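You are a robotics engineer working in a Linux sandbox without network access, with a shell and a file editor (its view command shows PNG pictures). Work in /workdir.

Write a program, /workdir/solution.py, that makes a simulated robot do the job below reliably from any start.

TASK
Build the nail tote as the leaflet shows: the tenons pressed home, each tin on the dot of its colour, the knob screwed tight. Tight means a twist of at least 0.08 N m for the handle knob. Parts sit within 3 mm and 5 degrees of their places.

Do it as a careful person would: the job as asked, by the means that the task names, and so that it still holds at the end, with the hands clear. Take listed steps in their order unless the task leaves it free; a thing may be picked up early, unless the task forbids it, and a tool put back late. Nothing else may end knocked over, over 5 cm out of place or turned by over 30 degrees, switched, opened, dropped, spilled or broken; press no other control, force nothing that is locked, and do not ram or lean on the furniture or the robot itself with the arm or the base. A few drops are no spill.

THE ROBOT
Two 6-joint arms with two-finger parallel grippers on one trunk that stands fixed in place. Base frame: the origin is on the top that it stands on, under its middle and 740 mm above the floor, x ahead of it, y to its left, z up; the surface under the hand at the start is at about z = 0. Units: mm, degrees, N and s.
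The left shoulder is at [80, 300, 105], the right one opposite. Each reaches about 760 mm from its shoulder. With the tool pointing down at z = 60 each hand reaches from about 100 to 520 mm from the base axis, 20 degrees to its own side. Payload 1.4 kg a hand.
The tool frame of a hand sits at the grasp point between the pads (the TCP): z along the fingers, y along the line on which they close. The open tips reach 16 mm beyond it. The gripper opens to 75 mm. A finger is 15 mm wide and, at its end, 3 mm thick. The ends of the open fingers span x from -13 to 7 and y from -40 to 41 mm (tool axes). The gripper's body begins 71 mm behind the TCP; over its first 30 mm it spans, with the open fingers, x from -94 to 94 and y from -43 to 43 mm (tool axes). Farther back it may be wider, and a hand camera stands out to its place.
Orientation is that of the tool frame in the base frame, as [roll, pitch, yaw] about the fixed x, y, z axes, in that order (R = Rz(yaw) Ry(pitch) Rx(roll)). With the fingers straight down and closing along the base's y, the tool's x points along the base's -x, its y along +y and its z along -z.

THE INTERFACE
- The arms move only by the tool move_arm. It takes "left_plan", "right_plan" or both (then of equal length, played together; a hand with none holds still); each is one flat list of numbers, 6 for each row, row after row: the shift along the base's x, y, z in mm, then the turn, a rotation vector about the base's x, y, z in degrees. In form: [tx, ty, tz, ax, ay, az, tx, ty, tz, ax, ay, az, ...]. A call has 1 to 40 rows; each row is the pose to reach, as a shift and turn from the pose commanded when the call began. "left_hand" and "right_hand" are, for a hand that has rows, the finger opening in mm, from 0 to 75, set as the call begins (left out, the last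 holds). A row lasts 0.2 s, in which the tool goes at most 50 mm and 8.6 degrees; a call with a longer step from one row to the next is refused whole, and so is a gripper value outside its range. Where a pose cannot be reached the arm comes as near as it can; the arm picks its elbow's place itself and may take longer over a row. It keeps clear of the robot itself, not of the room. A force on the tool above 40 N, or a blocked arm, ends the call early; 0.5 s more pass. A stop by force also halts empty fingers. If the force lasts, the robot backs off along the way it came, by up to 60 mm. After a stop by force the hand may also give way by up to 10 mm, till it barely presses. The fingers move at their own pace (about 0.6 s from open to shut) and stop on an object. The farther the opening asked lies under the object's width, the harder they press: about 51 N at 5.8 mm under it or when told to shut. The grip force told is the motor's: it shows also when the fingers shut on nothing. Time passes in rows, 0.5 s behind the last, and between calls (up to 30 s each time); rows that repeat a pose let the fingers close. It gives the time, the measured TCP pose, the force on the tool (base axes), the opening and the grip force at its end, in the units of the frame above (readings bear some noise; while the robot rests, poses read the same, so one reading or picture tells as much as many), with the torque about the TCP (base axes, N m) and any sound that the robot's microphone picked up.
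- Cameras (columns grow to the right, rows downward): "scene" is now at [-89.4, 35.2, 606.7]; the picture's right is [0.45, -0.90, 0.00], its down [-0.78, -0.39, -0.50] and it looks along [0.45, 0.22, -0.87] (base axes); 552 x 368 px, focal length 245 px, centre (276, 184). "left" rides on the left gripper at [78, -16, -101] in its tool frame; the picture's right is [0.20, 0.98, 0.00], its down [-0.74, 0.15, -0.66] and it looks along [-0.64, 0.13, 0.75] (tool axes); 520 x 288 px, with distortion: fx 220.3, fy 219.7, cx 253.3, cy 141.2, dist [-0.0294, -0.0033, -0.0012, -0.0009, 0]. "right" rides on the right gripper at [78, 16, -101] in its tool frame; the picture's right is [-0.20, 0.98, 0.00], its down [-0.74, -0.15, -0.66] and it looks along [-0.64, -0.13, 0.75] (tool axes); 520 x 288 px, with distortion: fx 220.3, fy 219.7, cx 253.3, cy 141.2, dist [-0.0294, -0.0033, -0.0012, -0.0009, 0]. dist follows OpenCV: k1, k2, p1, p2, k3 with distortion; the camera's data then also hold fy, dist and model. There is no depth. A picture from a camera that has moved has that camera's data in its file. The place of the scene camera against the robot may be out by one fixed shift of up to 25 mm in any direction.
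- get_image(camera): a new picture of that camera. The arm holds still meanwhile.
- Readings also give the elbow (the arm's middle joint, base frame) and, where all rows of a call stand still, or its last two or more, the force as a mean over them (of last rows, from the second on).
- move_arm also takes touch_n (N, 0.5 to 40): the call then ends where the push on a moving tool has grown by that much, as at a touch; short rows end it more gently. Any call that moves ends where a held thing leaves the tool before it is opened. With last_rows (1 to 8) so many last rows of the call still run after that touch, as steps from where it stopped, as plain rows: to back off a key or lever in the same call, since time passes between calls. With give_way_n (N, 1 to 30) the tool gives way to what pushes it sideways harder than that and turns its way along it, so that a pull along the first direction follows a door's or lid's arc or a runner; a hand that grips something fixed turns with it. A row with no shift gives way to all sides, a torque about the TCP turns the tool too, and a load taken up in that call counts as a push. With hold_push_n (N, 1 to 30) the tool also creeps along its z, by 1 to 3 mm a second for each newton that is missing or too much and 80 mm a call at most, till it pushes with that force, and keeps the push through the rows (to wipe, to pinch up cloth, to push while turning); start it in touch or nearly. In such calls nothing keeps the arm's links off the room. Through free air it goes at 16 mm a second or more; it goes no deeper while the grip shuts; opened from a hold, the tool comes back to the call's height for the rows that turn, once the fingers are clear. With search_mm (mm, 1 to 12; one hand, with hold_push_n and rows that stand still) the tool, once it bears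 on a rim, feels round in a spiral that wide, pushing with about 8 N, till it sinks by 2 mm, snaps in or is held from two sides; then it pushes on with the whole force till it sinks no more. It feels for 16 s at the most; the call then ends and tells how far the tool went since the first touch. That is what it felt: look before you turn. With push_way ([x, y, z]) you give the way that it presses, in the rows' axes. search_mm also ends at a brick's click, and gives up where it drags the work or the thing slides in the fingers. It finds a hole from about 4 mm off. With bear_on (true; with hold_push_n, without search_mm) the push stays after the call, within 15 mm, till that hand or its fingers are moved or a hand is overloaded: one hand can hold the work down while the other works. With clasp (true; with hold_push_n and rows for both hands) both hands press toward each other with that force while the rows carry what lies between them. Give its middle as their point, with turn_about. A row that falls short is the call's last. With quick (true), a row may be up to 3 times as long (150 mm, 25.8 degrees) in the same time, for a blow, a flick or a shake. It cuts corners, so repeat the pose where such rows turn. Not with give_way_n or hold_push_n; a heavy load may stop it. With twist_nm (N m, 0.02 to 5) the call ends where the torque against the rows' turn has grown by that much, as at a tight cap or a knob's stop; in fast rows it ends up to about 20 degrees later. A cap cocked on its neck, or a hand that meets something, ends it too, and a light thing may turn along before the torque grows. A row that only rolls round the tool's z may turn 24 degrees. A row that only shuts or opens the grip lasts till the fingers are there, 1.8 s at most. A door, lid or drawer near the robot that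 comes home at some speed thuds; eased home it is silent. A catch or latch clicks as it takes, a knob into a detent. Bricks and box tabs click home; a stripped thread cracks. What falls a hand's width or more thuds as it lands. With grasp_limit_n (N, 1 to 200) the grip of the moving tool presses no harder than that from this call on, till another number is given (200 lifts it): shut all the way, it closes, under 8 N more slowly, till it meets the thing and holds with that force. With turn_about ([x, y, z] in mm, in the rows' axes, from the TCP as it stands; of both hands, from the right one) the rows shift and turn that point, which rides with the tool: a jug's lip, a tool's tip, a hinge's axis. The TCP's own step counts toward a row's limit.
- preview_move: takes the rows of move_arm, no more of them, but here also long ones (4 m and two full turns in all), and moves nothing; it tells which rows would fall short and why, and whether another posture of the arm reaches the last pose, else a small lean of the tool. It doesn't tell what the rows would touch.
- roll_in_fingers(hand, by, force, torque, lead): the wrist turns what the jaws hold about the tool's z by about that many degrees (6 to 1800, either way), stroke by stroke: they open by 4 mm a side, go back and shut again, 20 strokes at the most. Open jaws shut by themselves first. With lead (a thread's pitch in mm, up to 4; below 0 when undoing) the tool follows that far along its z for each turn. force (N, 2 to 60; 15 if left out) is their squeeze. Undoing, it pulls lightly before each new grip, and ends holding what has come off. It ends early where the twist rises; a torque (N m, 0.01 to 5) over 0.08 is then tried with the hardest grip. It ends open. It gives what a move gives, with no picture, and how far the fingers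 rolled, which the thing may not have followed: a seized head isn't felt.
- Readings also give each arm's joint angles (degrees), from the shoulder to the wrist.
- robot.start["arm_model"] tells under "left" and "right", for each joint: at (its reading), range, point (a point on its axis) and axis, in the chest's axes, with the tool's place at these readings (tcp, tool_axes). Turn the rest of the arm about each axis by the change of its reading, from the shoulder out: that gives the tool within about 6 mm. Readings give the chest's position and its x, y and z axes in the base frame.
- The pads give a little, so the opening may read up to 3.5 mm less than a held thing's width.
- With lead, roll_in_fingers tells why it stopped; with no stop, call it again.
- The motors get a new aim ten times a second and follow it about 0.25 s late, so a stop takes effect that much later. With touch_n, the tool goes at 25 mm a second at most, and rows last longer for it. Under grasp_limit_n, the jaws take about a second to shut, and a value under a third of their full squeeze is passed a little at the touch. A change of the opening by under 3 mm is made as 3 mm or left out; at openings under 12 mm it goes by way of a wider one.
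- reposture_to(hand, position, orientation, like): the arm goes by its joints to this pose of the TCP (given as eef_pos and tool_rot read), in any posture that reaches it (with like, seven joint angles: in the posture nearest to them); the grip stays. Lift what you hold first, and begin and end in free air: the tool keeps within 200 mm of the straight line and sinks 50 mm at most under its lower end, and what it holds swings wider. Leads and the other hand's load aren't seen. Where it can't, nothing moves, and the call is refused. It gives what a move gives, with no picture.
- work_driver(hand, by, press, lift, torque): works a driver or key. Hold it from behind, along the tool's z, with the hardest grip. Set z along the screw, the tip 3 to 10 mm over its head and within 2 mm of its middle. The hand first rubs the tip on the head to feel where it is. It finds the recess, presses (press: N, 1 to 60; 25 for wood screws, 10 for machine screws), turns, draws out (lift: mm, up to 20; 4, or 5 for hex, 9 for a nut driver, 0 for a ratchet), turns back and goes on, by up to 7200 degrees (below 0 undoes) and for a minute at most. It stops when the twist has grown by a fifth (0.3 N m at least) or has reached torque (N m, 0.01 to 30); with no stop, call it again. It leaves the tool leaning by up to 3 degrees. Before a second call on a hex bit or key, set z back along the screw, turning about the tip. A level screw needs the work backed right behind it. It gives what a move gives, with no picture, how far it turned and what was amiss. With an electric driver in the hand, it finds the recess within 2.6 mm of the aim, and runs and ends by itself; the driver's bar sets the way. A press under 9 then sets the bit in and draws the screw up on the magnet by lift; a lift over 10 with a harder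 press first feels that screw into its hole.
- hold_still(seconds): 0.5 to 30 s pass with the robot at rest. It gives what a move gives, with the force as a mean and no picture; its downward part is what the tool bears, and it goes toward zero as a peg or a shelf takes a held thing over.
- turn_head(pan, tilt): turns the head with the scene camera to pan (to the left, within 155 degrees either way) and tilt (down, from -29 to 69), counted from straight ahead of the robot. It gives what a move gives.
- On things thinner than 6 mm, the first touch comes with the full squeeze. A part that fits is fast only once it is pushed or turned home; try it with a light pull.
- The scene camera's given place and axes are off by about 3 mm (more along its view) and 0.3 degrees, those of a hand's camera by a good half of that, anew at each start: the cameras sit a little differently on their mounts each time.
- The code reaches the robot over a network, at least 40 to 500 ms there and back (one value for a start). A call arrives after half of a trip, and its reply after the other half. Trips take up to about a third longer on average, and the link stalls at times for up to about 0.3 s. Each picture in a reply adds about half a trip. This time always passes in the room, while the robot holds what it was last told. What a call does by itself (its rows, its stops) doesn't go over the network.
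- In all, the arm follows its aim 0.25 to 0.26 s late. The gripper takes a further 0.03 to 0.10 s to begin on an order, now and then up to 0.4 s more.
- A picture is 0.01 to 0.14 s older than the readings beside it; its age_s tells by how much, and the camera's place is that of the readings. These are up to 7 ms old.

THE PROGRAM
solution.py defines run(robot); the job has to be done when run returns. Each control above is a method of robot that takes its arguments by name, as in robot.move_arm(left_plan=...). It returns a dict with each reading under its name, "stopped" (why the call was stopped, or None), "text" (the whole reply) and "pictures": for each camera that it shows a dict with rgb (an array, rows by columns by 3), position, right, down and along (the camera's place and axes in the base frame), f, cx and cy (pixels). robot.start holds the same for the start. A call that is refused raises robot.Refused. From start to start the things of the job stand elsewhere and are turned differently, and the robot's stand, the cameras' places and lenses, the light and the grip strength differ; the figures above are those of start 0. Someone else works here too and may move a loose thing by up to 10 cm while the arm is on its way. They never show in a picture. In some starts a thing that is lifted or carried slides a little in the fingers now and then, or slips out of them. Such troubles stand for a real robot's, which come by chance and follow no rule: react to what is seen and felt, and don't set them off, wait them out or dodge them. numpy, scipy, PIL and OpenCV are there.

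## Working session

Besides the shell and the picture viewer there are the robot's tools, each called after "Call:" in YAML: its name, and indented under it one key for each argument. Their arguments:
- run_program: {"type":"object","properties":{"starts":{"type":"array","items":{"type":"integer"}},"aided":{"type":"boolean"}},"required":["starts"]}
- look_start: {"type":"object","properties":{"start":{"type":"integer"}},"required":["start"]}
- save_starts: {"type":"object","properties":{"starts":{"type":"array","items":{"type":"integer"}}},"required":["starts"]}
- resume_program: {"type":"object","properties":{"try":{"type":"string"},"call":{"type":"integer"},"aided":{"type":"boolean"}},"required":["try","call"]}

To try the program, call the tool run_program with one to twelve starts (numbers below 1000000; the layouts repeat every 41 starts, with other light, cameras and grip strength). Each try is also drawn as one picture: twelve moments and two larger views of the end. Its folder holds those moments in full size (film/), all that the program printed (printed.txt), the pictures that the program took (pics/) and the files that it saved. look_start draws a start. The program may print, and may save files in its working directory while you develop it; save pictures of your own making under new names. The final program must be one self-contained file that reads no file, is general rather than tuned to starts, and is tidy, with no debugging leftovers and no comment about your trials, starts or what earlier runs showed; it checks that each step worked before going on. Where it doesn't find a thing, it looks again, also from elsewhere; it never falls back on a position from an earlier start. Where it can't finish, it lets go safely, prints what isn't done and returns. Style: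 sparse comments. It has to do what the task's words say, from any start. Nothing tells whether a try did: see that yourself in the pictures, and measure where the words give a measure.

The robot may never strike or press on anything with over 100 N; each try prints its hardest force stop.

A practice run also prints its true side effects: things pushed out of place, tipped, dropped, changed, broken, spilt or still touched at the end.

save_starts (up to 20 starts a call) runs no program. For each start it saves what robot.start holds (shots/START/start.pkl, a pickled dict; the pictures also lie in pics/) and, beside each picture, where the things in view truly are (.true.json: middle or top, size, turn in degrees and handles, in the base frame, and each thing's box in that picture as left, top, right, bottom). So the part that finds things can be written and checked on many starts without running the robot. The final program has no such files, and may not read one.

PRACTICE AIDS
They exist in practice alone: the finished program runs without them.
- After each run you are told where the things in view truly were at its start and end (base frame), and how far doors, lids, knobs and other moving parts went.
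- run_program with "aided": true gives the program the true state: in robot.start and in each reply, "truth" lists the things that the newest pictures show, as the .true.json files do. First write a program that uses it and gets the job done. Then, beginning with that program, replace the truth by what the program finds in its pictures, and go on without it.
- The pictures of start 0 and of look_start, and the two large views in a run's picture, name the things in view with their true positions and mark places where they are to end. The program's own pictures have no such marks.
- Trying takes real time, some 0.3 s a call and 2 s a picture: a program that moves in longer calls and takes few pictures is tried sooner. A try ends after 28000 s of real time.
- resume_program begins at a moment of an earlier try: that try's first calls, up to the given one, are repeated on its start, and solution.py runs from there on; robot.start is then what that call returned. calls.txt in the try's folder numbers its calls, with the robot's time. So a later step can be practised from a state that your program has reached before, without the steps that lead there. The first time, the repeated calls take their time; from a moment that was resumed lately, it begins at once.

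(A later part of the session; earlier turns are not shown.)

```bash
cd /workdir/dev; cat src/c_vision.py src/d_world.py
```

```text
# ---------------------------------------------------------------- pictures

class View:
    """One picture, with its lens and the camera's pose as it was read."""

    def __init__(self, camera, picture):
        self.camera, self.rgb = camera, np.ascontiguousarray(picture["rgb"])
        self.height, self.width = self.rgb.shape[:2]
        u, _, v = np.linalg.svd(np.array([picture[k] for k in ("right", "down", "along")], float).T)
        self.read = pose(u @ v, picture["position"])
        self.focal = np.array([picture["f"], picture.get("fy", picture["f"])], float)
        self.centre = np.array([picture["cx"], picture["cy"]]) - 0.5
        self.lens = np.array(picture.get("dist", np.zeros(5)), float)
        self.image = self.rgb.astype(np.float32)
        self.image *= np.clip(150 / max(np.percentile(self.image.max(2), 60), 1), 0.8, 2.5)
        self.free = np.zeros((self.height, self.width), np.uint8)
        self.free[3:-3, 3:-3] = 1
        self.slopes = {}

    def pixel(self, P):
        xy = P[..., :2] / np.maximum(P[..., 2:], 1.0)
        x, y = xy[..., 0], xy[..., 1]
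        k1, k2, p1, p2 = self.lens[:4]
        r = np.minimum(x * x + y * y, 2.6)
        gain = 1 + r * (k1 + r * k2)
        bent = [x * gain + 2 * p1 * x * y + p2 * (r + 2 * x * x), y * gain + 2 * p2 * x * y + p1 * (r + 2 * y * y)]
        return np.stack(bent, -1) * self.focal + self.centre

    def ray(self, uv):
        uv = np.asarray(uv, float)
        P = np.concatenate([(uv - self.centre) / self.focal, np.ones(uv.shape[:-1] + (1,))], -1)
        for _ in range(5):
            P[..., :2] += (uv - self.pixel(P)) / self.focal
        return P

    @staticmethod
    def sample(image, uv):
        grid = uv.reshape(len(uv), -1, 2).astype(np.float32)
        out = cv2.remap(image, grid[..., 0], grid[..., 1], cv2.INTER_LINEAR, borderMode=cv2.BORDER_CONSTANT)
        return out.reshape(uv.shape[:-1] + image.shape[2:])

    def mask(self, P):
        """Leaves out what lies behind the hull of these points, given in the camera's axes."""
        if P[:, 2].max() > 15:
            uv = self.pixel(np.maximum(P, [-np.inf, -np.inf, 15]))
            hull = cv2.convexHull(np.round(np.clip(uv, -3000, 3000)).astype(np.int32))
            cv2.fillConvexPoly(self.free, hull, 0)
            cv2.polylines(self.free, [hull], True, 0, 7)

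    def edges(self, uv, normal, reach):
        """Places and strengths of the colour steps along each normal."""
        s = np.arange(-reach - 1, reach + 1.01, 0.5)
        line = uv[:, None] + normal[:, None] * s[:, None]
        across = normal[:, None, ::-1] * [-1, 1]
        profile = sum(self.sample(self.image, line + k * across) for k in (-1, 0, 1)) / 3
        step = norm(profile[:, 2:] - profile[:, :-2])
        a, b, c = step[:, :-2], step[:, 1:-1], step[:, 2:]
        peak = (b > a) & (b >= c) & (b > 7)
        place = s[2:-2] + peak * 0.25 * (a - c) / np.minimum(a - 2 * b + c, -1e-6)
        return place, peak * np.minimum(b / 35, 1)

    def edginess(self, uv, normal, blur):
        """From 0 to 1: how plainly an edge with this normal runs near each pixel."""
        if blur not in self.slopes:
            smooth = cv2.GaussianBlur(self.image, (0, 0), 0.7)
            gx, gy = (cv2.Sobel(smooth, cv2.CV_32F, k, 1 - k) / 8 for k in (1, 0))
            xx, xy, yy = (gx * gx).sum(2), (gx * gy).sum(2), (gy * gy).sum(2)
            field = np.dstack([xx - yy, 2 * xy]) / (xx + yy + 150)[..., None] * self.free[..., None]
            self.slopes[blur] = cv2.GaussianBlur(field, (0, 0), blur)
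        f = self.sample(self.slopes[blur], uv)
        nx, ny = normal[..., 0], normal[..., 1]
        return f[..., 0] * (nx * nx - ny * ny) + f[..., 1] * 2 * nx * ny


def gripper_hulls(opening):
    """Corner points of both fingers and of the gripper's body, in the tool frame."""
    finger = np.array([[6, 0, 16], [-7, 0, 16], [6, 3, 16], [-7, 3, 16], [7, 0, -66], [7, 26, -66], [7, 21, -44],
                       [-45, 0, -30], [-60, 0, -66], [-60, 20, -66]]) + [0, opening / 2, 0]
    body = [[x, y, z] for x in (-94, 8) for y in (-50, 50) for z in (-62, -85)]
    return [finger, finger * [1, -1, 1], np.array(body, float)]


class FingerOutline:
    """The silhouette of a hand's fingers in its own camera, at the tool's pose T."""

    LINES = [([6.3, 3.1, 13], [6.2, 6.15, -4], 7), ([6.45, 9.05, -16], [6.5, 18.2, -38], 10),
             ([-9.6, -0.25, 10], [-36.5, 1.3, -20], 14), ([5.5, 0.5, 16.1], [5.5, 2.5, 16.1], 2)]

    def __init__(self, opening, T):
        rows = []
        for (a, b, n), s in itertools.product(self.LINES, (1, -1)):
            a, b = ((np.array(p) + [0, opening / 2, 0]) * [1, s, 1] for p in (a, b))
            rows += [np.r_[a + (b - a) * t, a + (b - a) * (t + 0.01)] for t in (np.arange(n) + 1) / (n + 1)]
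        rows = np.array(rows)
        self.points, self.ahead, self.weight = apply(T, rows[:, :3]), apply(T, rows[:, 3:]), np.ones(len(rows))


class Outline:
    """The edge points of a shape that a camera can see, in the camera's axes."""

    def __init__(self, view, shape, T, blockers):
        look = inv(T)[:3, 3] - shape.points
        front1, front2 = (look * shape.n1).sum(1) > 0, (look * shape.n2).sum(1) > 0
        i = np.flatnonzero((front1 != front2) | (front1 & front2 & (shape.kind > 0)))
        P = apply(T, shape.points[i])
        ahead = P + shape.way[i] @ T[:3, :3].T * 0.2
        uv = view.pixel(P)
        along = view.pixel(ahead) - uv
        normal = unit(along)[:, ::-1] * [-1, 1]
        spans = [abs(((view.pixel(P + w[i] @ T[:3, :3].T) - uv) * normal).sum(1)) for w in (shape.w1, shape.w2)]
        crease = front1[i] & front2[i] & (shape.kind[i] == 1)
        weight = np.minimum(norm(along) * 5 * shape.step[i] / 3, 1) * np.where(crease, 0.6, 1)
        keep = (P[:, 2] > 25) & ~(crease & (np.minimum(*spans) < 2.5)) & (weight > 0.05)
        rows = np.c_[P, ahead, weight][keep & (uv > 0).all(1) & (uv < [view.width, view.height]).all(1)]
        if len(rows):
            rows = rows[view.sample(view.free, view.pixel(rows[:, :3])) > 0]
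        for solid, frame in blockers:
            if len(rows):
                back = inv(frame)
                rows = rows[~solid.hides(back[:3, 3], apply(back, rows[:, :3]))]
        self.points, self.ahead, self.weight = rows[:, :3], rows[:, 3:6], rows[:, 6]


# ---------------------------------------------------------------- what is known

class World:
    """A Kalman filter over the poses of all things and the errors of arms and cameras.

    Each node has six unknowns. A thing's pose is kept in the frame of its parent: the table (None),
    the floor of the tote, or the hand that holds it.
    """

    PLAY = np.array([0.2, 0.05, 0.0, 0.04, 0.13, 0.15])
    WOBBLE = np.array([0.15, 0.12, 0.12, 0.15, 0.2, 0.2])

    def __init__(self):
        self.index, self.P = {}, np.zeros((0, 0))
        self.value, self.parent, self.kind = {}, {}, {}
        self.joints, self.opening, self.mount = {}, {}, {}
        self.put("head", np.eye(4), [11, 11, 11, 0, 0, 0])
        self.put("scene", np.eye(4), [2, 2, 4, 0.35, 0.35, 0.35])
        for side in SIGN:
            self.put(side + " base", np.eye(4), [10, 6, 3, 0.9, 0.9, 0.5])
            self.put(side + " camera", np.eye(4), [1.3, 1.3, 2.3, 0.15, 0.15, 0.15])
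            self.put(side + " zero", np.zeros(6), [0.8, 0.8, 1.2, 2.2, 1.8, 1.8])
            self.put(side + " wobble", np.zeros(6), self.WOBBLE)

    def put(self, name, value, sigma, parent=None, kind=None):
        if name not in self.index:
            self.index[name] = slice(len(self.P), len(self.P) + 6)
            self.P = np.pad(self.P, (0, 6))
        i = self.index[name]
        self.P[i], self.P[:, i] = 0, 0
        self.value[name], self.parent[name] = value, parent
        self.doubt(name, sigma)
        if kind:
            self.kind[name] = kind

    def doubt(self, name, sigma):
        i = self.index[name]
        self.P[i, i] += np.diag(np.square(sigma)) + 1e-6 * np.eye(6)

    def doubt_in_hand(self, name, sigma):
        """Adds doubt along and about the axes of the tool that holds the thing."""
        i, T = self.index[name], self.value[name]
        A = np.array([offset(inv(T) @ nudge(0.01 * e) @ T) / 0.01 for e in np.eye(6)]).T * sigma
        self.P[i, i] += A @ A.T

    def hang(self, name, parent, sigma, T=None):
        T = self.where(name) if T is None else T
        self.put(name, inv(self.where(parent)) @ T, sigma, parent)

    def solids(self):
        things = [(name, SHAPES[kind], self.where(name)) for name, kind in self.kind.items()]
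        return things + [(name, solid, self.where("racks") @ T) for name, solid, T in FIXTURES if "racks" in self.index]

    def load(self, side):
        return next((name for name in self.kind if self.parent[name] == side), None)

    def arm_moved(self, side, q, lag, opening):
        """New joint readings: the part of the error that belongs to one posture fades."""
        joints = q + sag(side, q) - self.PLAY * np.tanh(3 * lag)
        if side in self.joints:
            moved = abs(joints - self.joints[side])
            keep = np.exp(-np.minimum(moved, 0.5) / 2 - moved.max() / 25)
            i = self.index[side + " wobble"]
            self.P[i] *= keep[:, None]
            self.P[:, i] *= keep
            self.doubt(side + " wobble", self.WOBBLE * np.sqrt(1 - keep ** 2))
            self.value[side + " wobble"] = self.value[side + " wobble"] * keep
        self.joints[side], self.opening[side] = joints, opening

    def base(self, side):
        at = shift(*arm_base(side))
        return at @ self.value[side + " base"] @ inv(at)

    def where(self, name):
        if name is None:
            return np.eye(4)
        if name in SIGN:
            return self.base(name) @ fk(name, self.joints[name] + self.value[name + " zero"]
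                                        + self.value[name + " wobble"])
        return self.where(self.parent[name]) @ self.value[name]

    def eye(self, view):
        if view.camera == "scene":
            return self.value["head"] @ view.read @ self.value["scene"]
        return self.where(view.camera) @ self.mount[view.camera] @ self.value[view.camera + " camera"]

    def chain(self, name):
        if name in SIGN:
            return [name + " base", name + " zero", name + " wobble"]
        return [name] + self.chain(self.parent[name]) if name else []

    def correct(self, name, d):
        v = self.value[name]
        self.value[name] = v + d if v.ndim == 1 else v @ nudge(d)

    def slope(self, nodes, function):
        """How a pose, given by function, shifts and turns for each unknown."""
        A, back = np.zeros((6, len(self.P))), inv(function())
        for name in set(nodes):
            kept = self.value[name]
            for k in range(6):
                self.correct(name, np.eye(6)[k] * 0.01)
                A[:, self.index[name].start + k] = offset(function() @ back) / 0.01
                self.value[name] = kept
        return A

    def spread(self, name, frame):
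        """The standard errors of a thing's pose against another, along its own axes."""
        A = self.slope(self.chain(name) + self.chain(frame), lambda: inv(self.where(name)) @ self.where(frame))
        return np.sqrt(np.diag(A @ self.P @ A.T))

    def outlines(self, view, names):
        back = inv(self.eye(view))
        blockers = [(solid, back @ T) for _, solid, T in self.solids()]
        return {name: Outline(view, SHAPES[self.kind[name]], back @ self.where(name), blockers) for name in names}

    def observe(self, view, names, surprises=()):
        """Fits the edges of these things to the picture. Returns, for each, the share that matched.

        A surprise is a thing that may have moved more than the filter expects; it has to earn its place.
        """
        seen = {k: o for k, o in self.outlines(view, names).items() if o.weight.sum() > 6}
        if not seen:
            return {}
        calm, fits = self.P, [EdgeFit(self, view, seen)]
        for name in surprises:
            moved = [k for k in seen if name in self.chain(k)]
            if moved:
                self.P = calm.copy()
                self.unsettle(name, 5.0)
                fits.append(EdgeFit(self, view, seen))
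                fits[-1].score -= 5 + 0.04 * sum(seen[k].weight.sum() for k in moved)
        self.P = calm
        return self.accept(max(fits, key=lambda fit: fit.score), 0.3)

    def unsettle(self, name, size):
        """A held thing may slide between the pads, any other on the table."""
        if self.parent[name] in SIGN:
            self.doubt_in_hand(name, size * np.array([1, 0.03, 1, 0.08, 0.8, 0.08]))
        else:
            self.doubt(name, size * np.array([1, 1, 0, 0, 0, 0.5]))

    def observe_fingers(self, view):
        """Finds how a hand's camera sits on its mount. The view must not be masked yet."""
        side = view.camera
        fingers = FingerOutline(self.opening[side], inv(self.eye(view)) @ self.where(side))
        return self.accept(EdgeFit(self, view, {side: fingers}), 0.4)

    def accept(self, fit, least):
        if fit.cover < least:
            return {}
        for name, i in self.index.items():
            self.correct(name, fit.root[i] @ fit.z)
        P = fit.P - fit.root @ (np.eye(len(fit.z)) - np.linalg.inv(fit.H)) @ fit.root.T
        self.P = (P + P.T) / 2
        return fit.shares


class EdgeFit:
    """Moves the outlines of some things onto the edges of one picture, as far as the filter allows."""

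    def __init__(self, world, view, seen):
        self.view, self.P = view, world.P
        own = ["head", "scene"] if view.camera == "scene" else world.chain(view.camera) + [view.camera + " camera"]
        A = np.vstack([world.slope(own + world.chain(k), lambda k=k: inv(world.eye(view)) @ world.where(k))
                       for k in seen])
        variance, axes = np.linalg.eigh(A @ world.P @ A.T)
        use = variance > 1e-7
        self.root = world.P @ A.T @ axes[:, use] / np.sqrt(variance[use])
        self.moves = (A @ self.root).reshape(len(seen), 6, -1)
        self.owner = np.concatenate([np.full(len(o.weight), k) for k, o in enumerate(seen.values())])
        self.points, self.ahead, self.weight = (np.concatenate([getattr(o, field) for o in seen.values()])
                                                for field in ("points", "ahead", "weight"))
        starts, reach = self.guesses()
        self.score, self.z, match, self.H = max((self.descend(z, reach) for z in starts), key=lambda r: r[0])
        self.cover = np.average(match, weights=self.weight)
        self.shares = {name: np.average(match[self.owner == k], weights=self.weight[self.owner == k])
                       for k, name in enumerate(seen)}

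    def project(self, z):
        """Pixels, edge normals and the pixels' slopes against z."""
        P, Q = self.points.copy(), self.ahead.copy()
        for k, move in enumerate(self.moves):
            i, T = self.owner == k, nudge(move @ z)
            P[i], Q[i] = apply(T, P[i]), apply(T, Q[i])
        uv = self.view.pixel(P)
        normal = unit(self.view.pixel(Q) - uv)[:, ::-1] * [-1, 1]
        D = np.stack([self.view.pixel(P + 0.1 * e) - uv for e in np.eye(3)], -1) / 0.1
        D = np.concatenate([D, np.radians(np.cross(P[:, None], D))], -1)
        return uv, normal, D @ self.moves[self.owner]

    def guesses(self):
        """Starting points: a grid along the least certain directions, best matches first."""
        uv, normal, D = self.project(np.zeros(self.root.shape[1]))
        J = (D * normal[..., None]).sum(1)
        variance, axes = np.linalg.eigh(J.T @ (J * self.weight[:, None]) / self.weight.sum())
        size = np.sqrt(np.maximum(variance[::-1], 0))
        wide = min(int((size > 1.2).sum()), 3)
        out = [np.zeros(len(size))]
        if wide:
            step = max(1.5, np.prod(6 * size[:wide] / 3500 ** (1 / wide)) ** (1 / wide))
            ticks = [np.arange(-np.ceil(3 * s / step), np.ceil(3 * s / step) + 1) * step / s for s in size[:wide]]
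            grid = np.array(list(itertools.product(*ticks)))
            grid = grid[norm(grid) < 3.8]
            Z = grid @ axes[:, ::-1][:, :wide].T
            i = np.unique(np.searchsorted(np.cumsum(self.weight), np.linspace(0, self.weight.sum() - 0.01, 300)))
            rest = norm(size[wide:])
            blur = float(np.clip(round(max(step / 1.5, rest)), 1, 4))
            score = self.view.edginess(uv[i] + np.einsum("nak,gk->gna", D[i], Z), normal[i], blur).mean(1)
            score -= 0.002 * norm(grid) ** 2
            for _ in range(4):
                k = score.argmax()
                out.append(Z[k])
                score[norm((grid - grid[k]) * size[:wide]) < 2.2 * step] = -9
            return out, float(np.clip(2 * max(step, rest) + 1, 3, 10))
        return out, float(np.clip(3 * norm(size), 2, 5))

    def descend(self, z, reach):
        for reach in [r for r in (reach, reach / 1.6, reach / 2.5) if r > 1.7] + [1.5, 1.2]:
            uv, normal, D = self.project(z)
            J = (D * normal[..., None]).sum(1)
            place, strength = self.view.edges(uv, normal, np.ceil(reach) + 1)
            strength *= self.view.sample(self.view.free, uv)[:, None]
            start, rows = z, np.arange(len(uv))
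            for _ in range(3):
                miss = place - (J @ (z - start))[:, None]
                match = strength / (1 + (miss / (0.6 * reach)) ** 2) ** 2
                k = match.argmax(1)
                w = match[rows, k] * self.weight * 2.5 / max(1.0, reach / 1.5) ** 2
                H = J.T @ (J * w[:, None]) + np.eye(len(z))
                z = z + np.linalg.solve(H, J.T @ (w * miss[rows, k]) - z)
        return match[rows, k] @ self.weight - 0.4 * z @ z, z, match[rows, k], H
```

```bash
cd /workdir/dev; cat src/e_room.py src/f_rig.py src/g_find.py
```

```text
# ---------------------------------------------------------------- keeping clear

PARKED = {side: pose(down(55 * s, 25), [170, 470 * s, 235]) for side, s in SIGN.items()}


def hand_balls(side, opening):
    """Balls (x, y, z, radius) that fill a hand, in its tool frame."""
    balls = []
    for z in (14.5, 9, 2, -6, -15, -26, -39, -53):
        r = np.interp(-z, [-16, 4, 16, 38, 60], [3, 6, 9, 18, 26]) / 2
        back = np.interp(-z, [-14, 20, 62], [-9, -37, -90])
        for x in np.linspace(back + r, 6.5 - r, 4):
            balls += [[x, s * (opening / 2 + r), z, r] for s in (-1, 1)]
    wide = max(43, opening / 2 + 14) - 8
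    balls += [[x, y * wide, z, 8] for x in np.linspace(-86, 0, 5) for y in (-1, -0.5, 0, 0.5, 1) for z in (-71, -93)]
    balls += [[-44, 0, z, 31] for z in (-115, -140)]
    lens = np.array([80, -16 * SIGN[side], -104])
    balls += [[*((1 - t) * np.array([-15, 0, -116]) + t * lens - [0, 0, 6 * t]), 7] for t in np.linspace(0, 0.85, 7)]
    return np.array(balls + [[*lens, 20]], float)


class Room:
    """The free space around one arm and what it holds, with everything else as it stands now.

    Things named in without are left out; the other arm, if named there, counts as parked.
    """

    MAST = np.array([[0, 0, 20, 62], [0, 0, 70, 58], [-5, 0, 140, 45], [-20, 0, 210, 40], [-35, 0, 280, 40],
                     [-50, 0, 350, 40], [-65, 0, 420, 40], [-80, 0, 500, 60], [-90, 0, 600, 90]], float)
    FAR, CRUISE = 40.0, 72.0

    def __init__(self, world, side, opening=None, without=(), loaded=True):
        self.side, self.base = side, world.base(side)
        self.hand = hand_balls(side, world.opening[side] if opening is None else opening)
        load = world.load(side)
        if load and loaded:
            bulk = SHAPES[world.kind[load]].bulk
            self.hand = np.r_[self.hand, np.c_[apply(world.value[load], bulk), np.zeros(len(bulk))]]
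        self.solids = []
        for name, solid, T in world.solids():
            if name != load and name not in without:
                corners = apply(T, solid.corners)
                self.solids.append((solid, inv(T), corners.min(0) - self.FAR, corners.max(0) + self.FAR))
        self.robot = np.r_[self.MAST, [[*arm_base(s)[:2], z, 45] for s in SIGN for z in (20, 70, 120)]]
        self.robot = np.r_[self.robot, self.arm_balls(world, OTHER[side], OTHER[side] in without) + [0, 0, 0, 36]]

    @classmethod
    def arm_balls(cls, world, side, parked=False):
        hand = hand_balls(side, world.opening[side])
        q = ik(side, inv(world.base(side)) @ (PARKED[side] if parked else world.where(side)))
        return np.column_stack(cls.balls(side, world.base(side), np.r_[hand[hand[:, 3] > 10], hand[::3]], q))

    @staticmethod
    def balls(side, base, hand, q):
        T, (shoulder, elbow, wrist, knuckle) = links(side, q)
        limbs = [elbow + (shoulder - elbow) * t for t in (0, 0.25, 0.5)]
        limbs += [wrist + (elbow - wrist) * t for t in (0, 0.2, 0.4, 0.6, 0.8)] + [knuckle]
        points = np.concatenate([hand[:, :3] @ back_turn(T[..., :3, :3]) + T[..., None, :3, 3],
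                                 np.stack(limbs, -2)], -2)
        return apply(base, points), np.r_[hand[:, 3], [45, 40, 40, 45, 36, 36, 36, 40, 50]]

    def gaps(self, q, fine=False):
        """For each set of true joint angles: the least gap to any thing, and to the table.

        With fine, gaps at the fingertips count for more, as these can be placed exactly.
        """
        points, radii = self.balls(self.side, self.base, self.hand, q)
        P, r = points.reshape(-1, 3), np.broadcast_to(radii, points.shape[:-1]).ravel()
        gap = np.full(len(P), self.FAR)
        x, y, z = np.ascontiguousarray(P.T)
        for solid, back, low, high in self.solids:
            i = np.flatnonzero(z - r < high[2])
            i = i[(x[i] + r[i] > low[0]) & (x[i] - r[i] < high[0])]
            i = i[(y[i] + r[i] > low[1]) & (y[i] - r[i] < high[1])]
            if len(i):
                gap[i] = np.minimum(gap[i], solid.distance(apply(back, P[i])) - r[i])
        few = np.flatnonzero((np.arange(len(radii)) % 3 == 0) | (radii > 10))
        A, B = points[..., few, :], self.robot[:, :3]
        apart = np.sqrt(np.maximum((A * A).sum(-1)[..., None] + (B * B).sum(1) - 2 * A @ B.T, 0))
        apart = (apart - self.robot[:, 3] - radii[few, None]).min((-1, -2))
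        gain = np.r_[np.interp(self.hand[:, 2], [-55, -10, 10], [1, 3, 4]), np.ones(9)] if fine else 1
        gap, height = gap.reshape(points.shape[:-1]) * gain, (points[..., 2] - radii) * gain
        return np.minimum(gap.min(-1), apart), height.min(-1)

    def spare(self, P):
        """How far these points are from all things."""
        gaps = [solid.distance(apply(back, P)) for solid, back, _, _ in self.solids]
        return np.min(gaps + [norm(P - ball[:3]) - ball[3] for ball in self.robot], 0)

    def joints(self, T):
        return ik(self.side, inv(self.base) @ T)

    def ease(self, *stages):
        """How well the arm takes each run of tool poses: the least of its gaps in mm and its slack in like measure."""
        Q = self.joints(np.array(stages))
        ease = np.array(np.minimum(3 * slack(Q).min(0) - 3, self.FAR))
        for q in Q:
            if (ease > 0).any():
                gap, height = self.gaps(q[ease > 0], True)
                ease[ease > 0] = np.minimum(ease[ease > 0], np.minimum(gap, 2 * height))
        return ease

    def route(self, start, goal, margin=22.0):
        """A smooth path between two postures, bent away from whatever is near, and the gap it has to spare."""
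        t = np.linspace(0, 1, 26)[:, None]
        t = t * t * (3 - 2 * t) * 0.4 + t * 0.6
        bends = np.c_[3 * t * (1 - t) ** 2, 3 * t * t * (1 - t)]
        straight, (end_gaps, end_heights) = start + (goal - start) * t, self.gaps(np.array([start, goal]))
        room = min(2.0, slack(start), slack(goal))

        def judge(pulls):
            Q = straight + bends @ pulls
            tools = fk(self.side, Q)[..., :3, 3]
            away = np.stack([norm(tools - tools[:, :1]), norm(tools - tools[:, -1:])], -1)
            gap, height = self.gaps(Q)
            short = np.maximum(np.minimum((end_gaps + 0.2 * away).min(-1), margin) - gap,
                               (np.minimum((end_heights + 0.4 * away).min(-1), self.CRUISE) - height) / 2)
            short = np.maximum(short, 0) + 5 * np.maximum(room - slack(Q), 0)
            length = norm(np.diff(tools, axis=1)).sum(1) + 2 * norm(np.diff(Q, axis=1)).sum(1)
            return length + 12 * short.sum(1) + 60 * short.max(1), short.max(1), np.minimum(gap, height).min(1)

        random = np.random.default_rng(0)
        best = np.zeros((2, 6))
        cost, short, gap = (v[0] for v in judge(best[None]))
        for k in range(50):
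            if short < 1 + k / 6:
                break
            size = np.array([22, 25, 22, 28, 18, 25]) * random.choice([0.15, 0.4, 1.0], (20, 1, 1))
            pulls = best * (k > 2) + size * (random.normal(size=(20, 2, 6)) + random.normal(size=(20, 1, 6)))
            results = judge(pulls)
            i = results[0].argmin()
            if results[0][i] < cost:
                best, (cost, short, gap) = pulls[i], (v[i] for v in results)
        return straight + bends @ best, gap - min(*end_gaps, *end_heights, 10)


# ---------------------------------------------------------------- moving the arms

class Trouble(Exception):
    """A step did not work."""


class Blocked(Trouble):
    """An arm finds no free way."""


class Lost(Trouble):
    """A thing is not where it was thought to be."""

    def __init__(self, name):
        super().__init__(f"the {name} is not where it was")
        self.name = name


class Arm:
    """One arm's readings and its command. The joints stick: each trails its command by about BAND."""

    BAND = np.array([0.5, 1.25, 1.15, 0.9, 0.8, 0.85])
    STIFFNESS = np.array([80, 80, 80, 10, 10, 10]) * 1000 * np.radians(1) ** 2

    def __init__(self, side):
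        self.side, self.command = side, None
        self.band, self.bias = self.BAND.copy(), np.zeros(6)

    def read(self, reply):
        roll, pitch, yaw = reply[self.side + "_tool_rot"]
        self.pose = pose(Rz(yaw) @ Ry(pitch) @ Rx(roll), reply[self.side + "_eef_pos"])
        self.q = ik(self.side, self.pose)
        self.opening = float(reply[self.side + "_gripper_width"])
        self.force = np.array(reply[self.side + "_ft_force"], float)
        if self.command is None:
            self.command = self.pose

    @property
    def aim(self):
        return ik(self.side, self.command)

    def lead(self, path):
        """Joint commands that draw the joints along this path in spite of their friction."""
        at, aim, out = self.q.copy(), self.aim, []
        for q in path:
            moves = abs(q - at) > 0.1
            aim = np.where(moves, q + self.bias + self.band * np.sign(q - at), aim)
            at = np.where(moves, q, at)
            out.append(aim)
        return out

    def learn(self, way):
        """Adapts to the lag of the joints that have just been moving the given way."""
        miss = np.clip(self.aim - self.q - self.bias - self.band * way, -1, 1) * abs(way)
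        self.bias += 0.15 * miss
        self.band = np.clip(self.band + 0.1 * miss * way, 0.5 * self.BAND, 1.6 * self.BAND)


class Rig:
    """The robot as the job uses it: poses are true ones, as far as the filter knows them."""

    def __init__(self, robot):
        self.robot, self.world = robot, World()
        self.arms = {side: Arm(side) for side in SIGN}
        self.take(robot.start)

    def take(self, reply):
        self.reply = reply
        for side, arm in self.arms.items():
            arm.read(reply)
            self.world.arm_moved(side, arm.q, arm.aim - arm.q - arm.bias, arm.opening)
        return reply

    def view(self, camera, picture=None, masked=True):
        view = View(camera, picture or self.robot.get_image(camera=camera)["pictures"][camera])
        if camera in SIGN and camera not in self.world.mount:
            self.world.mount[camera] = inv(self.arms[camera].pose) @ view.read
        if masked:
            back = inv(self.world.eye(view))
            for side in SIGN:
                for hull in gripper_hulls(self.arms[side].opening):
                    view.mask(apply(back @ self.world.where(side), hull))
                if side != camera:
                    for ball in Room.arm_balls(self.world, side):
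                        if ball[3] > 10:
                            view.mask(apply(back, ball[:3]) + np.c_[circle(ball[3], n=10), np.zeros(10)])
        return view

    def send(self, side, aims, opening=None, **options):
        """Plays joint commands as rows, 40 to a call. Returns the last reply."""
        arm, poses = self.arms[side], []
        last = arm.command
        for q in aims:
            T = fk(side, np.clip(q, LIMITS[:, 0] + 0.7, LIMITS[:, 1] - 0.7))
            step = offset(inv(last) @ T)
            n = int(max(norm(step[:3]) / 46, norm(step[3:]) / 8)) + 1
            poses += [blend(last, T, (k + 1) / n) for k in range(n)]
            last = T
        for first in range(0, len(poses), 40):
            chunk, start = poses[first:first + 40], arm.command
            rows = [np.r_[T[:3, 3] - start[:3, 3], vrot(T[:3, :3] @ start[:3, :3].T)] for T in chunk]
            call = {side + "_plan": [float(v) for v in np.ravel(rows)], **options}
            if opening is not None:
                call[side + "_hand"] = float(opening)
            reply = self.robot.move_arm(**call)
            arm.command = None if reply["stopped"] else chunk[-1]
            self.take(reply)
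            if "out of reach" in reply["text"]:
                self.anchor(side)
                raise Blocked(f"the {side} arm fell short")
            if reply["stopped"]:
                raise Trouble(reply["stopped"])
        return self.reply

    def anchor(self, side):
        """Sets the arm's command afresh where it stands in free air."""
        arm = self.arms[side]
        reply = self.robot.reposture_to(hand=side, position=list(self.reply[side + "_eef_pos"]),
                                        orientation=list(self.reply[side + "_tool_rot"]),
                                        like=list(self.reply[side + "_joint angles"]))
        arm.command = arm.pose
        self.take(reply)

    def reading_for(self, side, T):
        arm, world = self.arms[side], self.world
        back = inv(world.base(side))
        q = arm.q + ik(side, back @ T) - ik(side, back @ world.where(side))
        return q - sag(side, q) + sag(side, arm.q)

    def follow(self, side, path, opening=None, **options):
        arm = self.arms[side]
        before = ([arm.q] + list(path))[max(0, len(path) - 3)]
        reply = self.send(side, arm.lead(path), opening, **options)
        arm.learn(np.sign(path[-1] - before) * (abs(path[-1] - before) > 0.5))
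        return reply

    @staticmethod
    def easing(rows):
        """Shares of the way, row by row, for a move that starts and ends gently."""
        n = int(np.ceil(rows)) + (2 if rows > 1 else 0)
        speed = np.minimum(np.minimum(np.arange(n) + 1, n - np.arange(n) - 0.5) / 2.2, 1)
        return np.cumsum(speed) / speed.sum()

    def line(self, side, T, pace=25.0, opening=None, **options):
        """Takes the tool to pose T; the hand, or what it holds, goes straight."""
        load = self.world.load(side)
        held = self.world.value[load] if load else np.eye(4)
        start = self.world.where(side)
        step = offset(inv(start) @ T)
        shares = self.easing(max(norm(step[:3]) / pace, norm(step[3:]) / (pace / 5), 0.1))
        path = [self.reading_for(side, blend(start @ held, T @ held, t) @ inv(held)) for t in shares]
        return self.follow(side, path, opening, **options)

    def go(self, side, T, opening=None, without=(), pace=36.0):
        """Takes the tool to pose T, round whatever is in the way."""
        width = max(opening or 0, self.arms[side].opening)
        room, alone = Room(self.world, side, width, without), Room(self.world, side, width, (OTHER[side], *without))
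        start, goal = room.joints(self.world.where(side)), room.joints(T)
        if slack(goal) < 0 or room.gaps(goal[None])[0] < min(alone.gaps(goal[None])[0], 12):
            raise Blocked(f"the {side} arm cannot stand there")
        path, spare = room.route(start, goal)
        if spare < -5:
            raise Blocked(f"the {side} arm finds no way")
        tools = fk(side, path)
        steps = np.array([offset(inv(a) @ b) for a, b in zip(tools, tools[1:])])
        rows = np.r_[0, np.cumsum(np.maximum(norm(steps[:, :3]), 5.5 * norm(steps[:, 3:])) / pace + 1e-4)]
        timed = np.array([np.interp(self.easing(rows[-1]) * rows[-1], rows, q) for q in path.T]).T
        self.follow(side, [self.reading_for(side, room.base @ fk(side, q)) for q in timed], opening)

    def lever(self, side, point):
        """The Jacobian for a point that rides with the tool."""
        arm = self.arms[side]
        J = jacobian(side, arm.q)
        J[:3] += np.radians(np.cross(J[3:].T, arm.pose[:3, :3] @ point)).T
        return J

    def press(self, side, force, point=(0, 0, 0), rows=4):
        """Builds up a force at a point of the tool, by letting each joint's command run ahead."""
        arm = self.arms[side]
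        lag = self.lever(side, point)[:3].T @ force / Arm.STIFFNESS
        goal = arm.q + arm.bias + lag + arm.band * np.tanh(lag)
        return self.send(side, [arm.aim + (goal - arm.aim) * min(1, (k + 1) / rows) for k in range(rows + 1)])

    def guide(self, side, poses, forces, point):
        """Takes the tool through poses, row by row, while a point of it pushes with the given forces."""
        J = self.lever(side, point)[:3]
        aims = self.arms[side].lead([self.reading_for(side, T) for T in poses])
        return self.send(side, [aim + J.T @ force / Arm.STIFFNESS for aim, force in zip(aims, forces)])

    def relax(self, side):
        arm = self.arms[side]
        self.send(side, [arm.aim + (arm.q + arm.bias - arm.aim) * t for t in (0.5, 1)])

    def miss(self, side, T, point=(0, 0, 0)):
        """How far a point of the tool, and the tool's turn, are from where they would be at pose T."""
        now = self.world.where(side)
        return np.r_[apply(T, point) - apply(now, point), vrot(T[:3, :3] @ now[:3, :3].T)]

    def settle(self, side, T, within=0.7, point=(0, 0, 0), weights=(1, 1, 0.4, 1, 1, 1), tries=5):
        """Closes the last millimetre, with as few joints as will do."""
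        arm, weights = self.arms[side], np.array(weights, float)
        for _ in range(tries):
            miss = self.miss(side, T, point) * weights
            if norm(miss) < within:
                return True
            J = self.lever(side, point) * weights[:, None]
            best = (np.inf, None)
            for free in itertools.product((False, True), repeat=6):
                free = np.array(free)
                step = np.zeros(6)
                step[free] = np.linalg.lstsq(J[:, free], miss, rcond=None)[0]
                cost = norm(J @ step - miss) ** 2 + (0.13 * norm(J.T[free])) @ (0.13 * norm(J.T[free]))
                best = min(best, (cost, step), key=lambda b: b[0])
            step, lag = best[1], arm.aim - arm.q - arm.bias
            way = np.sign(step)
            ahead = np.maximum(lag * way, arm.band) + abs(step) + World.PLAY * (1 - np.tanh(3 * lag * way))
            self.send(side, [np.where(step == 0, arm.aim, arm.q + arm.bias + way * ahead)] * 2)
        return norm(self.miss(side, T, point) * weights) < within

    def grip(self, side, opening, **options):
        self.send(side, [self.arms[side].aim] * 4, opening, **options)
        return self.arms[side].opening


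# ---------------------------------------------------------------- finding things

# Red, green and blue as shares of the bare table's, which takes out the light's colour and strength.
PAINT = {"red": (1.12, 0.49, 0.57), "yellow": (1.33, 1.25, 0.52), "blue": (0.39, 0.67, 1.28),
         "orange": (1.31, 0.86, 0.54), "white": (1.39, 1.58, 1.98), "black": (0.37, 0.41, 0.54),
         "knob": (1.08, 0.52, 0.63), "green": (0.26, 0.42, 0.41), "wood": (1.15, 1.15, 1.15), "slot": (0.5, 0.5, 0.5)}


def shade(ratio):
    return np.log(ratio) @ np.array([[0.14, 1, 0.5], [0.14, -1, 0.5], [0.14, 0, -1]], np.float32)


class Survey:
    """A picture spread out on level planes over the table, as if seen from straight above."""

    STEP = 2.5
    GRID = np.stack(np.meshgrid(np.arange(-120, 720, STEP), np.arange(-480, 520, STEP), indexing="ij"), -1)

    def __init__(self, world, view):
        self.world, self.view, self.eye = world, view, world.eye(view)
        self.bare = 1.0
        colours, seen = self.level(0)
        middle = seen & (abs(self.GRID - [220, -30]) < [230, 300]).all(-1)
        self.bare = np.median(colours[middle], 0) if middle.any() else np.full(3, 150, np.float32)

    def level(self, height):
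        P = apply(inv(self.eye), np.dstack([self.GRID, np.full(self.GRID.shape[:2], height)]))
        uv = self.view.pixel(P)
        seen = (self.view.sample(self.view.free, uv) > 0) & (P[..., 2] > 30) & (norm(P) < 4 * (self.eye[2, 3] - height))
        return (self.view.sample(self.view.rgb, uv).astype(np.float32) + 8) / self.bare, seen

    @staticmethod
    def likeness(colours, name):
        """From 0 to 1: how like a paint each colour is, with or without gloss on it."""
        paints = [shade(PAINT[name] + gloss * np.array(PAINT["white"])) for gloss in (0, 0.07, 0.15, 0.24)]
        return np.exp(-np.min([np.square(shade(colours) - paint).sum(-1) for paint in paints], 0) / 0.07)

    def stencil(self, size, yaw, *patches):
        """A square of the plane with these outlines, turned by yaw, filled with their values."""
        n = int(size / 2 / self.STEP)
        image = np.zeros((2 * n + 1, 2 * n + 1, np.size(patches[0][1])), np.float32)
        for loop, value in patches:
            corners = (loop @ Rz(yaw)[:2, :2].T / self.STEP + n)[:, ::-1]
            cv2.fillPoly(image, [np.round(corners * 16).astype(np.int32)], np.atleast_1d(value).tolist(), shift=4)
        return image

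    def best(self, scores, yaws, height):
        k, *cell = np.unravel_index(np.argmax(scores), np.shape(scores))
        return pose(Rz(yaws[k]), [*self.GRID[tuple(cell)], height]), scores[k][tuple(cell)]

    def floor(self):
        """The best place for the floor's pattern of dots and slots, and how well it matches."""
        colours, seen = self.level(FLOOR_TOP)
        image = (shade(colours) * seen[..., None]).astype(np.float32)
        image = (image - cv2.GaussianBlur(image, (0, 0), 6)) * seen[..., None]
        marks = [(circle(11, *at), shade(PAINT[name])) for name, at in DOTS.items()]
        marks += [(slot, shade(PAINT["slot"])) for slot in SLOTS]
        yaws, scores = np.arange(-180, 180, 5), []
        for yaw in yaws:
            inside = self.stencil(260, yaw, (rectangle(225, 120), 1))
            pattern = cv2.GaussianBlur(self.stencil(260, yaw, *marks), (0, 0), 1.2)
            pattern = (pattern - cv2.GaussianBlur(pattern, (0, 0), 6)) * inside
            match = sum(cv2.filter2D(image[..., k], -1, pattern[..., k]) for k in range(3))
            energy = cv2.filter2D(np.square(image).sum(-1), -1, inside)
            scores.append(match / np.sqrt((np.maximum(energy, 0) + 5) * np.square(pattern).sum()))
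        return self.best(scores, yaws, FLOOR_TOP)

    def racks(self):
        """The best place for the two green sides in their rack, and how well it matches."""
        colours, seen = self.level(44)
        green = (self.likeness(colours, "green") * seen).astype(np.float32)
        yaws, scores = np.arange(-20, 21, 4), []
        for yaw in yaws:
            pattern = self.stencil(340, yaw, (rectangle(110, 270, 46), -1), (rectangle(76, 230, 46), 1))
            scores.append(cv2.filter2D(green, -1, pattern) / (pattern > 0).sum())
        return self.best(scores, yaws, 0)

    def shows(self, name):
        """Whether the top of a tin or of the knob has its colour where it is thought to be."""
        radius, height = (9, 16) if name == "knob" else (15, TIN_HEIGHT)
        top = np.c_[np.r_[circle(radius, n=12), circle(radius / 2, n=6)], np.full(18, height)]
        uv = self.view.pixel(apply(inv(self.eye) @ self.world.where(name), top))
        uv = uv[self.view.sample(self.view.free, uv) > 0]
        if len(uv): print("  shows", name, len(uv), self.likeness((self.view.sample(self.view.rgb, uv) + 8.0) / self.bare, name).mean().round(2))
        return len(uv) < 4 or self.likeness((self.view.sample(self.view.rgb, uv) + 8.0) / self.bare, name).mean() > 0.2

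    def round_thing(self, name):
        """The best place for a tin's lid or the knob: a disc of its colour, in the open, with an edge all round."""
        radius, height = (14, 12) if name == "knob" else (TIN_RADIUS, TIN_HEIGHT)
        colours, seen = self.level(height)
        disc = self.stencil(60, 0, (circle(radius - 5), 1))
        score = cv2.filter2D((self.likeness(colours, name) * seen).astype(np.float32), -1, disc / disc.sum())
        rim = []
        for way in circle(1, n=16):
            inner, outer = (np.roll(shade(colours), tuple(-np.round(way * r / self.STEP).astype(int)), (0, 1))
                            for r in (radius - 5, radius + 4))
            rim.append(np.minimum(norm(inner - outer) / 0.25, 1))
        score *= np.mean(rim, 0) ** 2
        solids = [(solid, inv(T)) for other, solid, T in self.world.solids() if other != name]
        while score.max() > 0.1:
            T, match = self.best([score], [0], 0)
            top = T[None, :3, 3] + [0, 0, height]
            if not any(solid.hides(apply(back, self.eye[:3, 3]), apply(back, top))[0]
                       or solid.distance(apply(back, top * [1, 1, 0.5]))[0] < radius - 8 for solid, back in solids):
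                return T, match
            score[norm(self.GRID - T[:2, 3]) < 10] = 0
        return np.eye(4), 0.0
```

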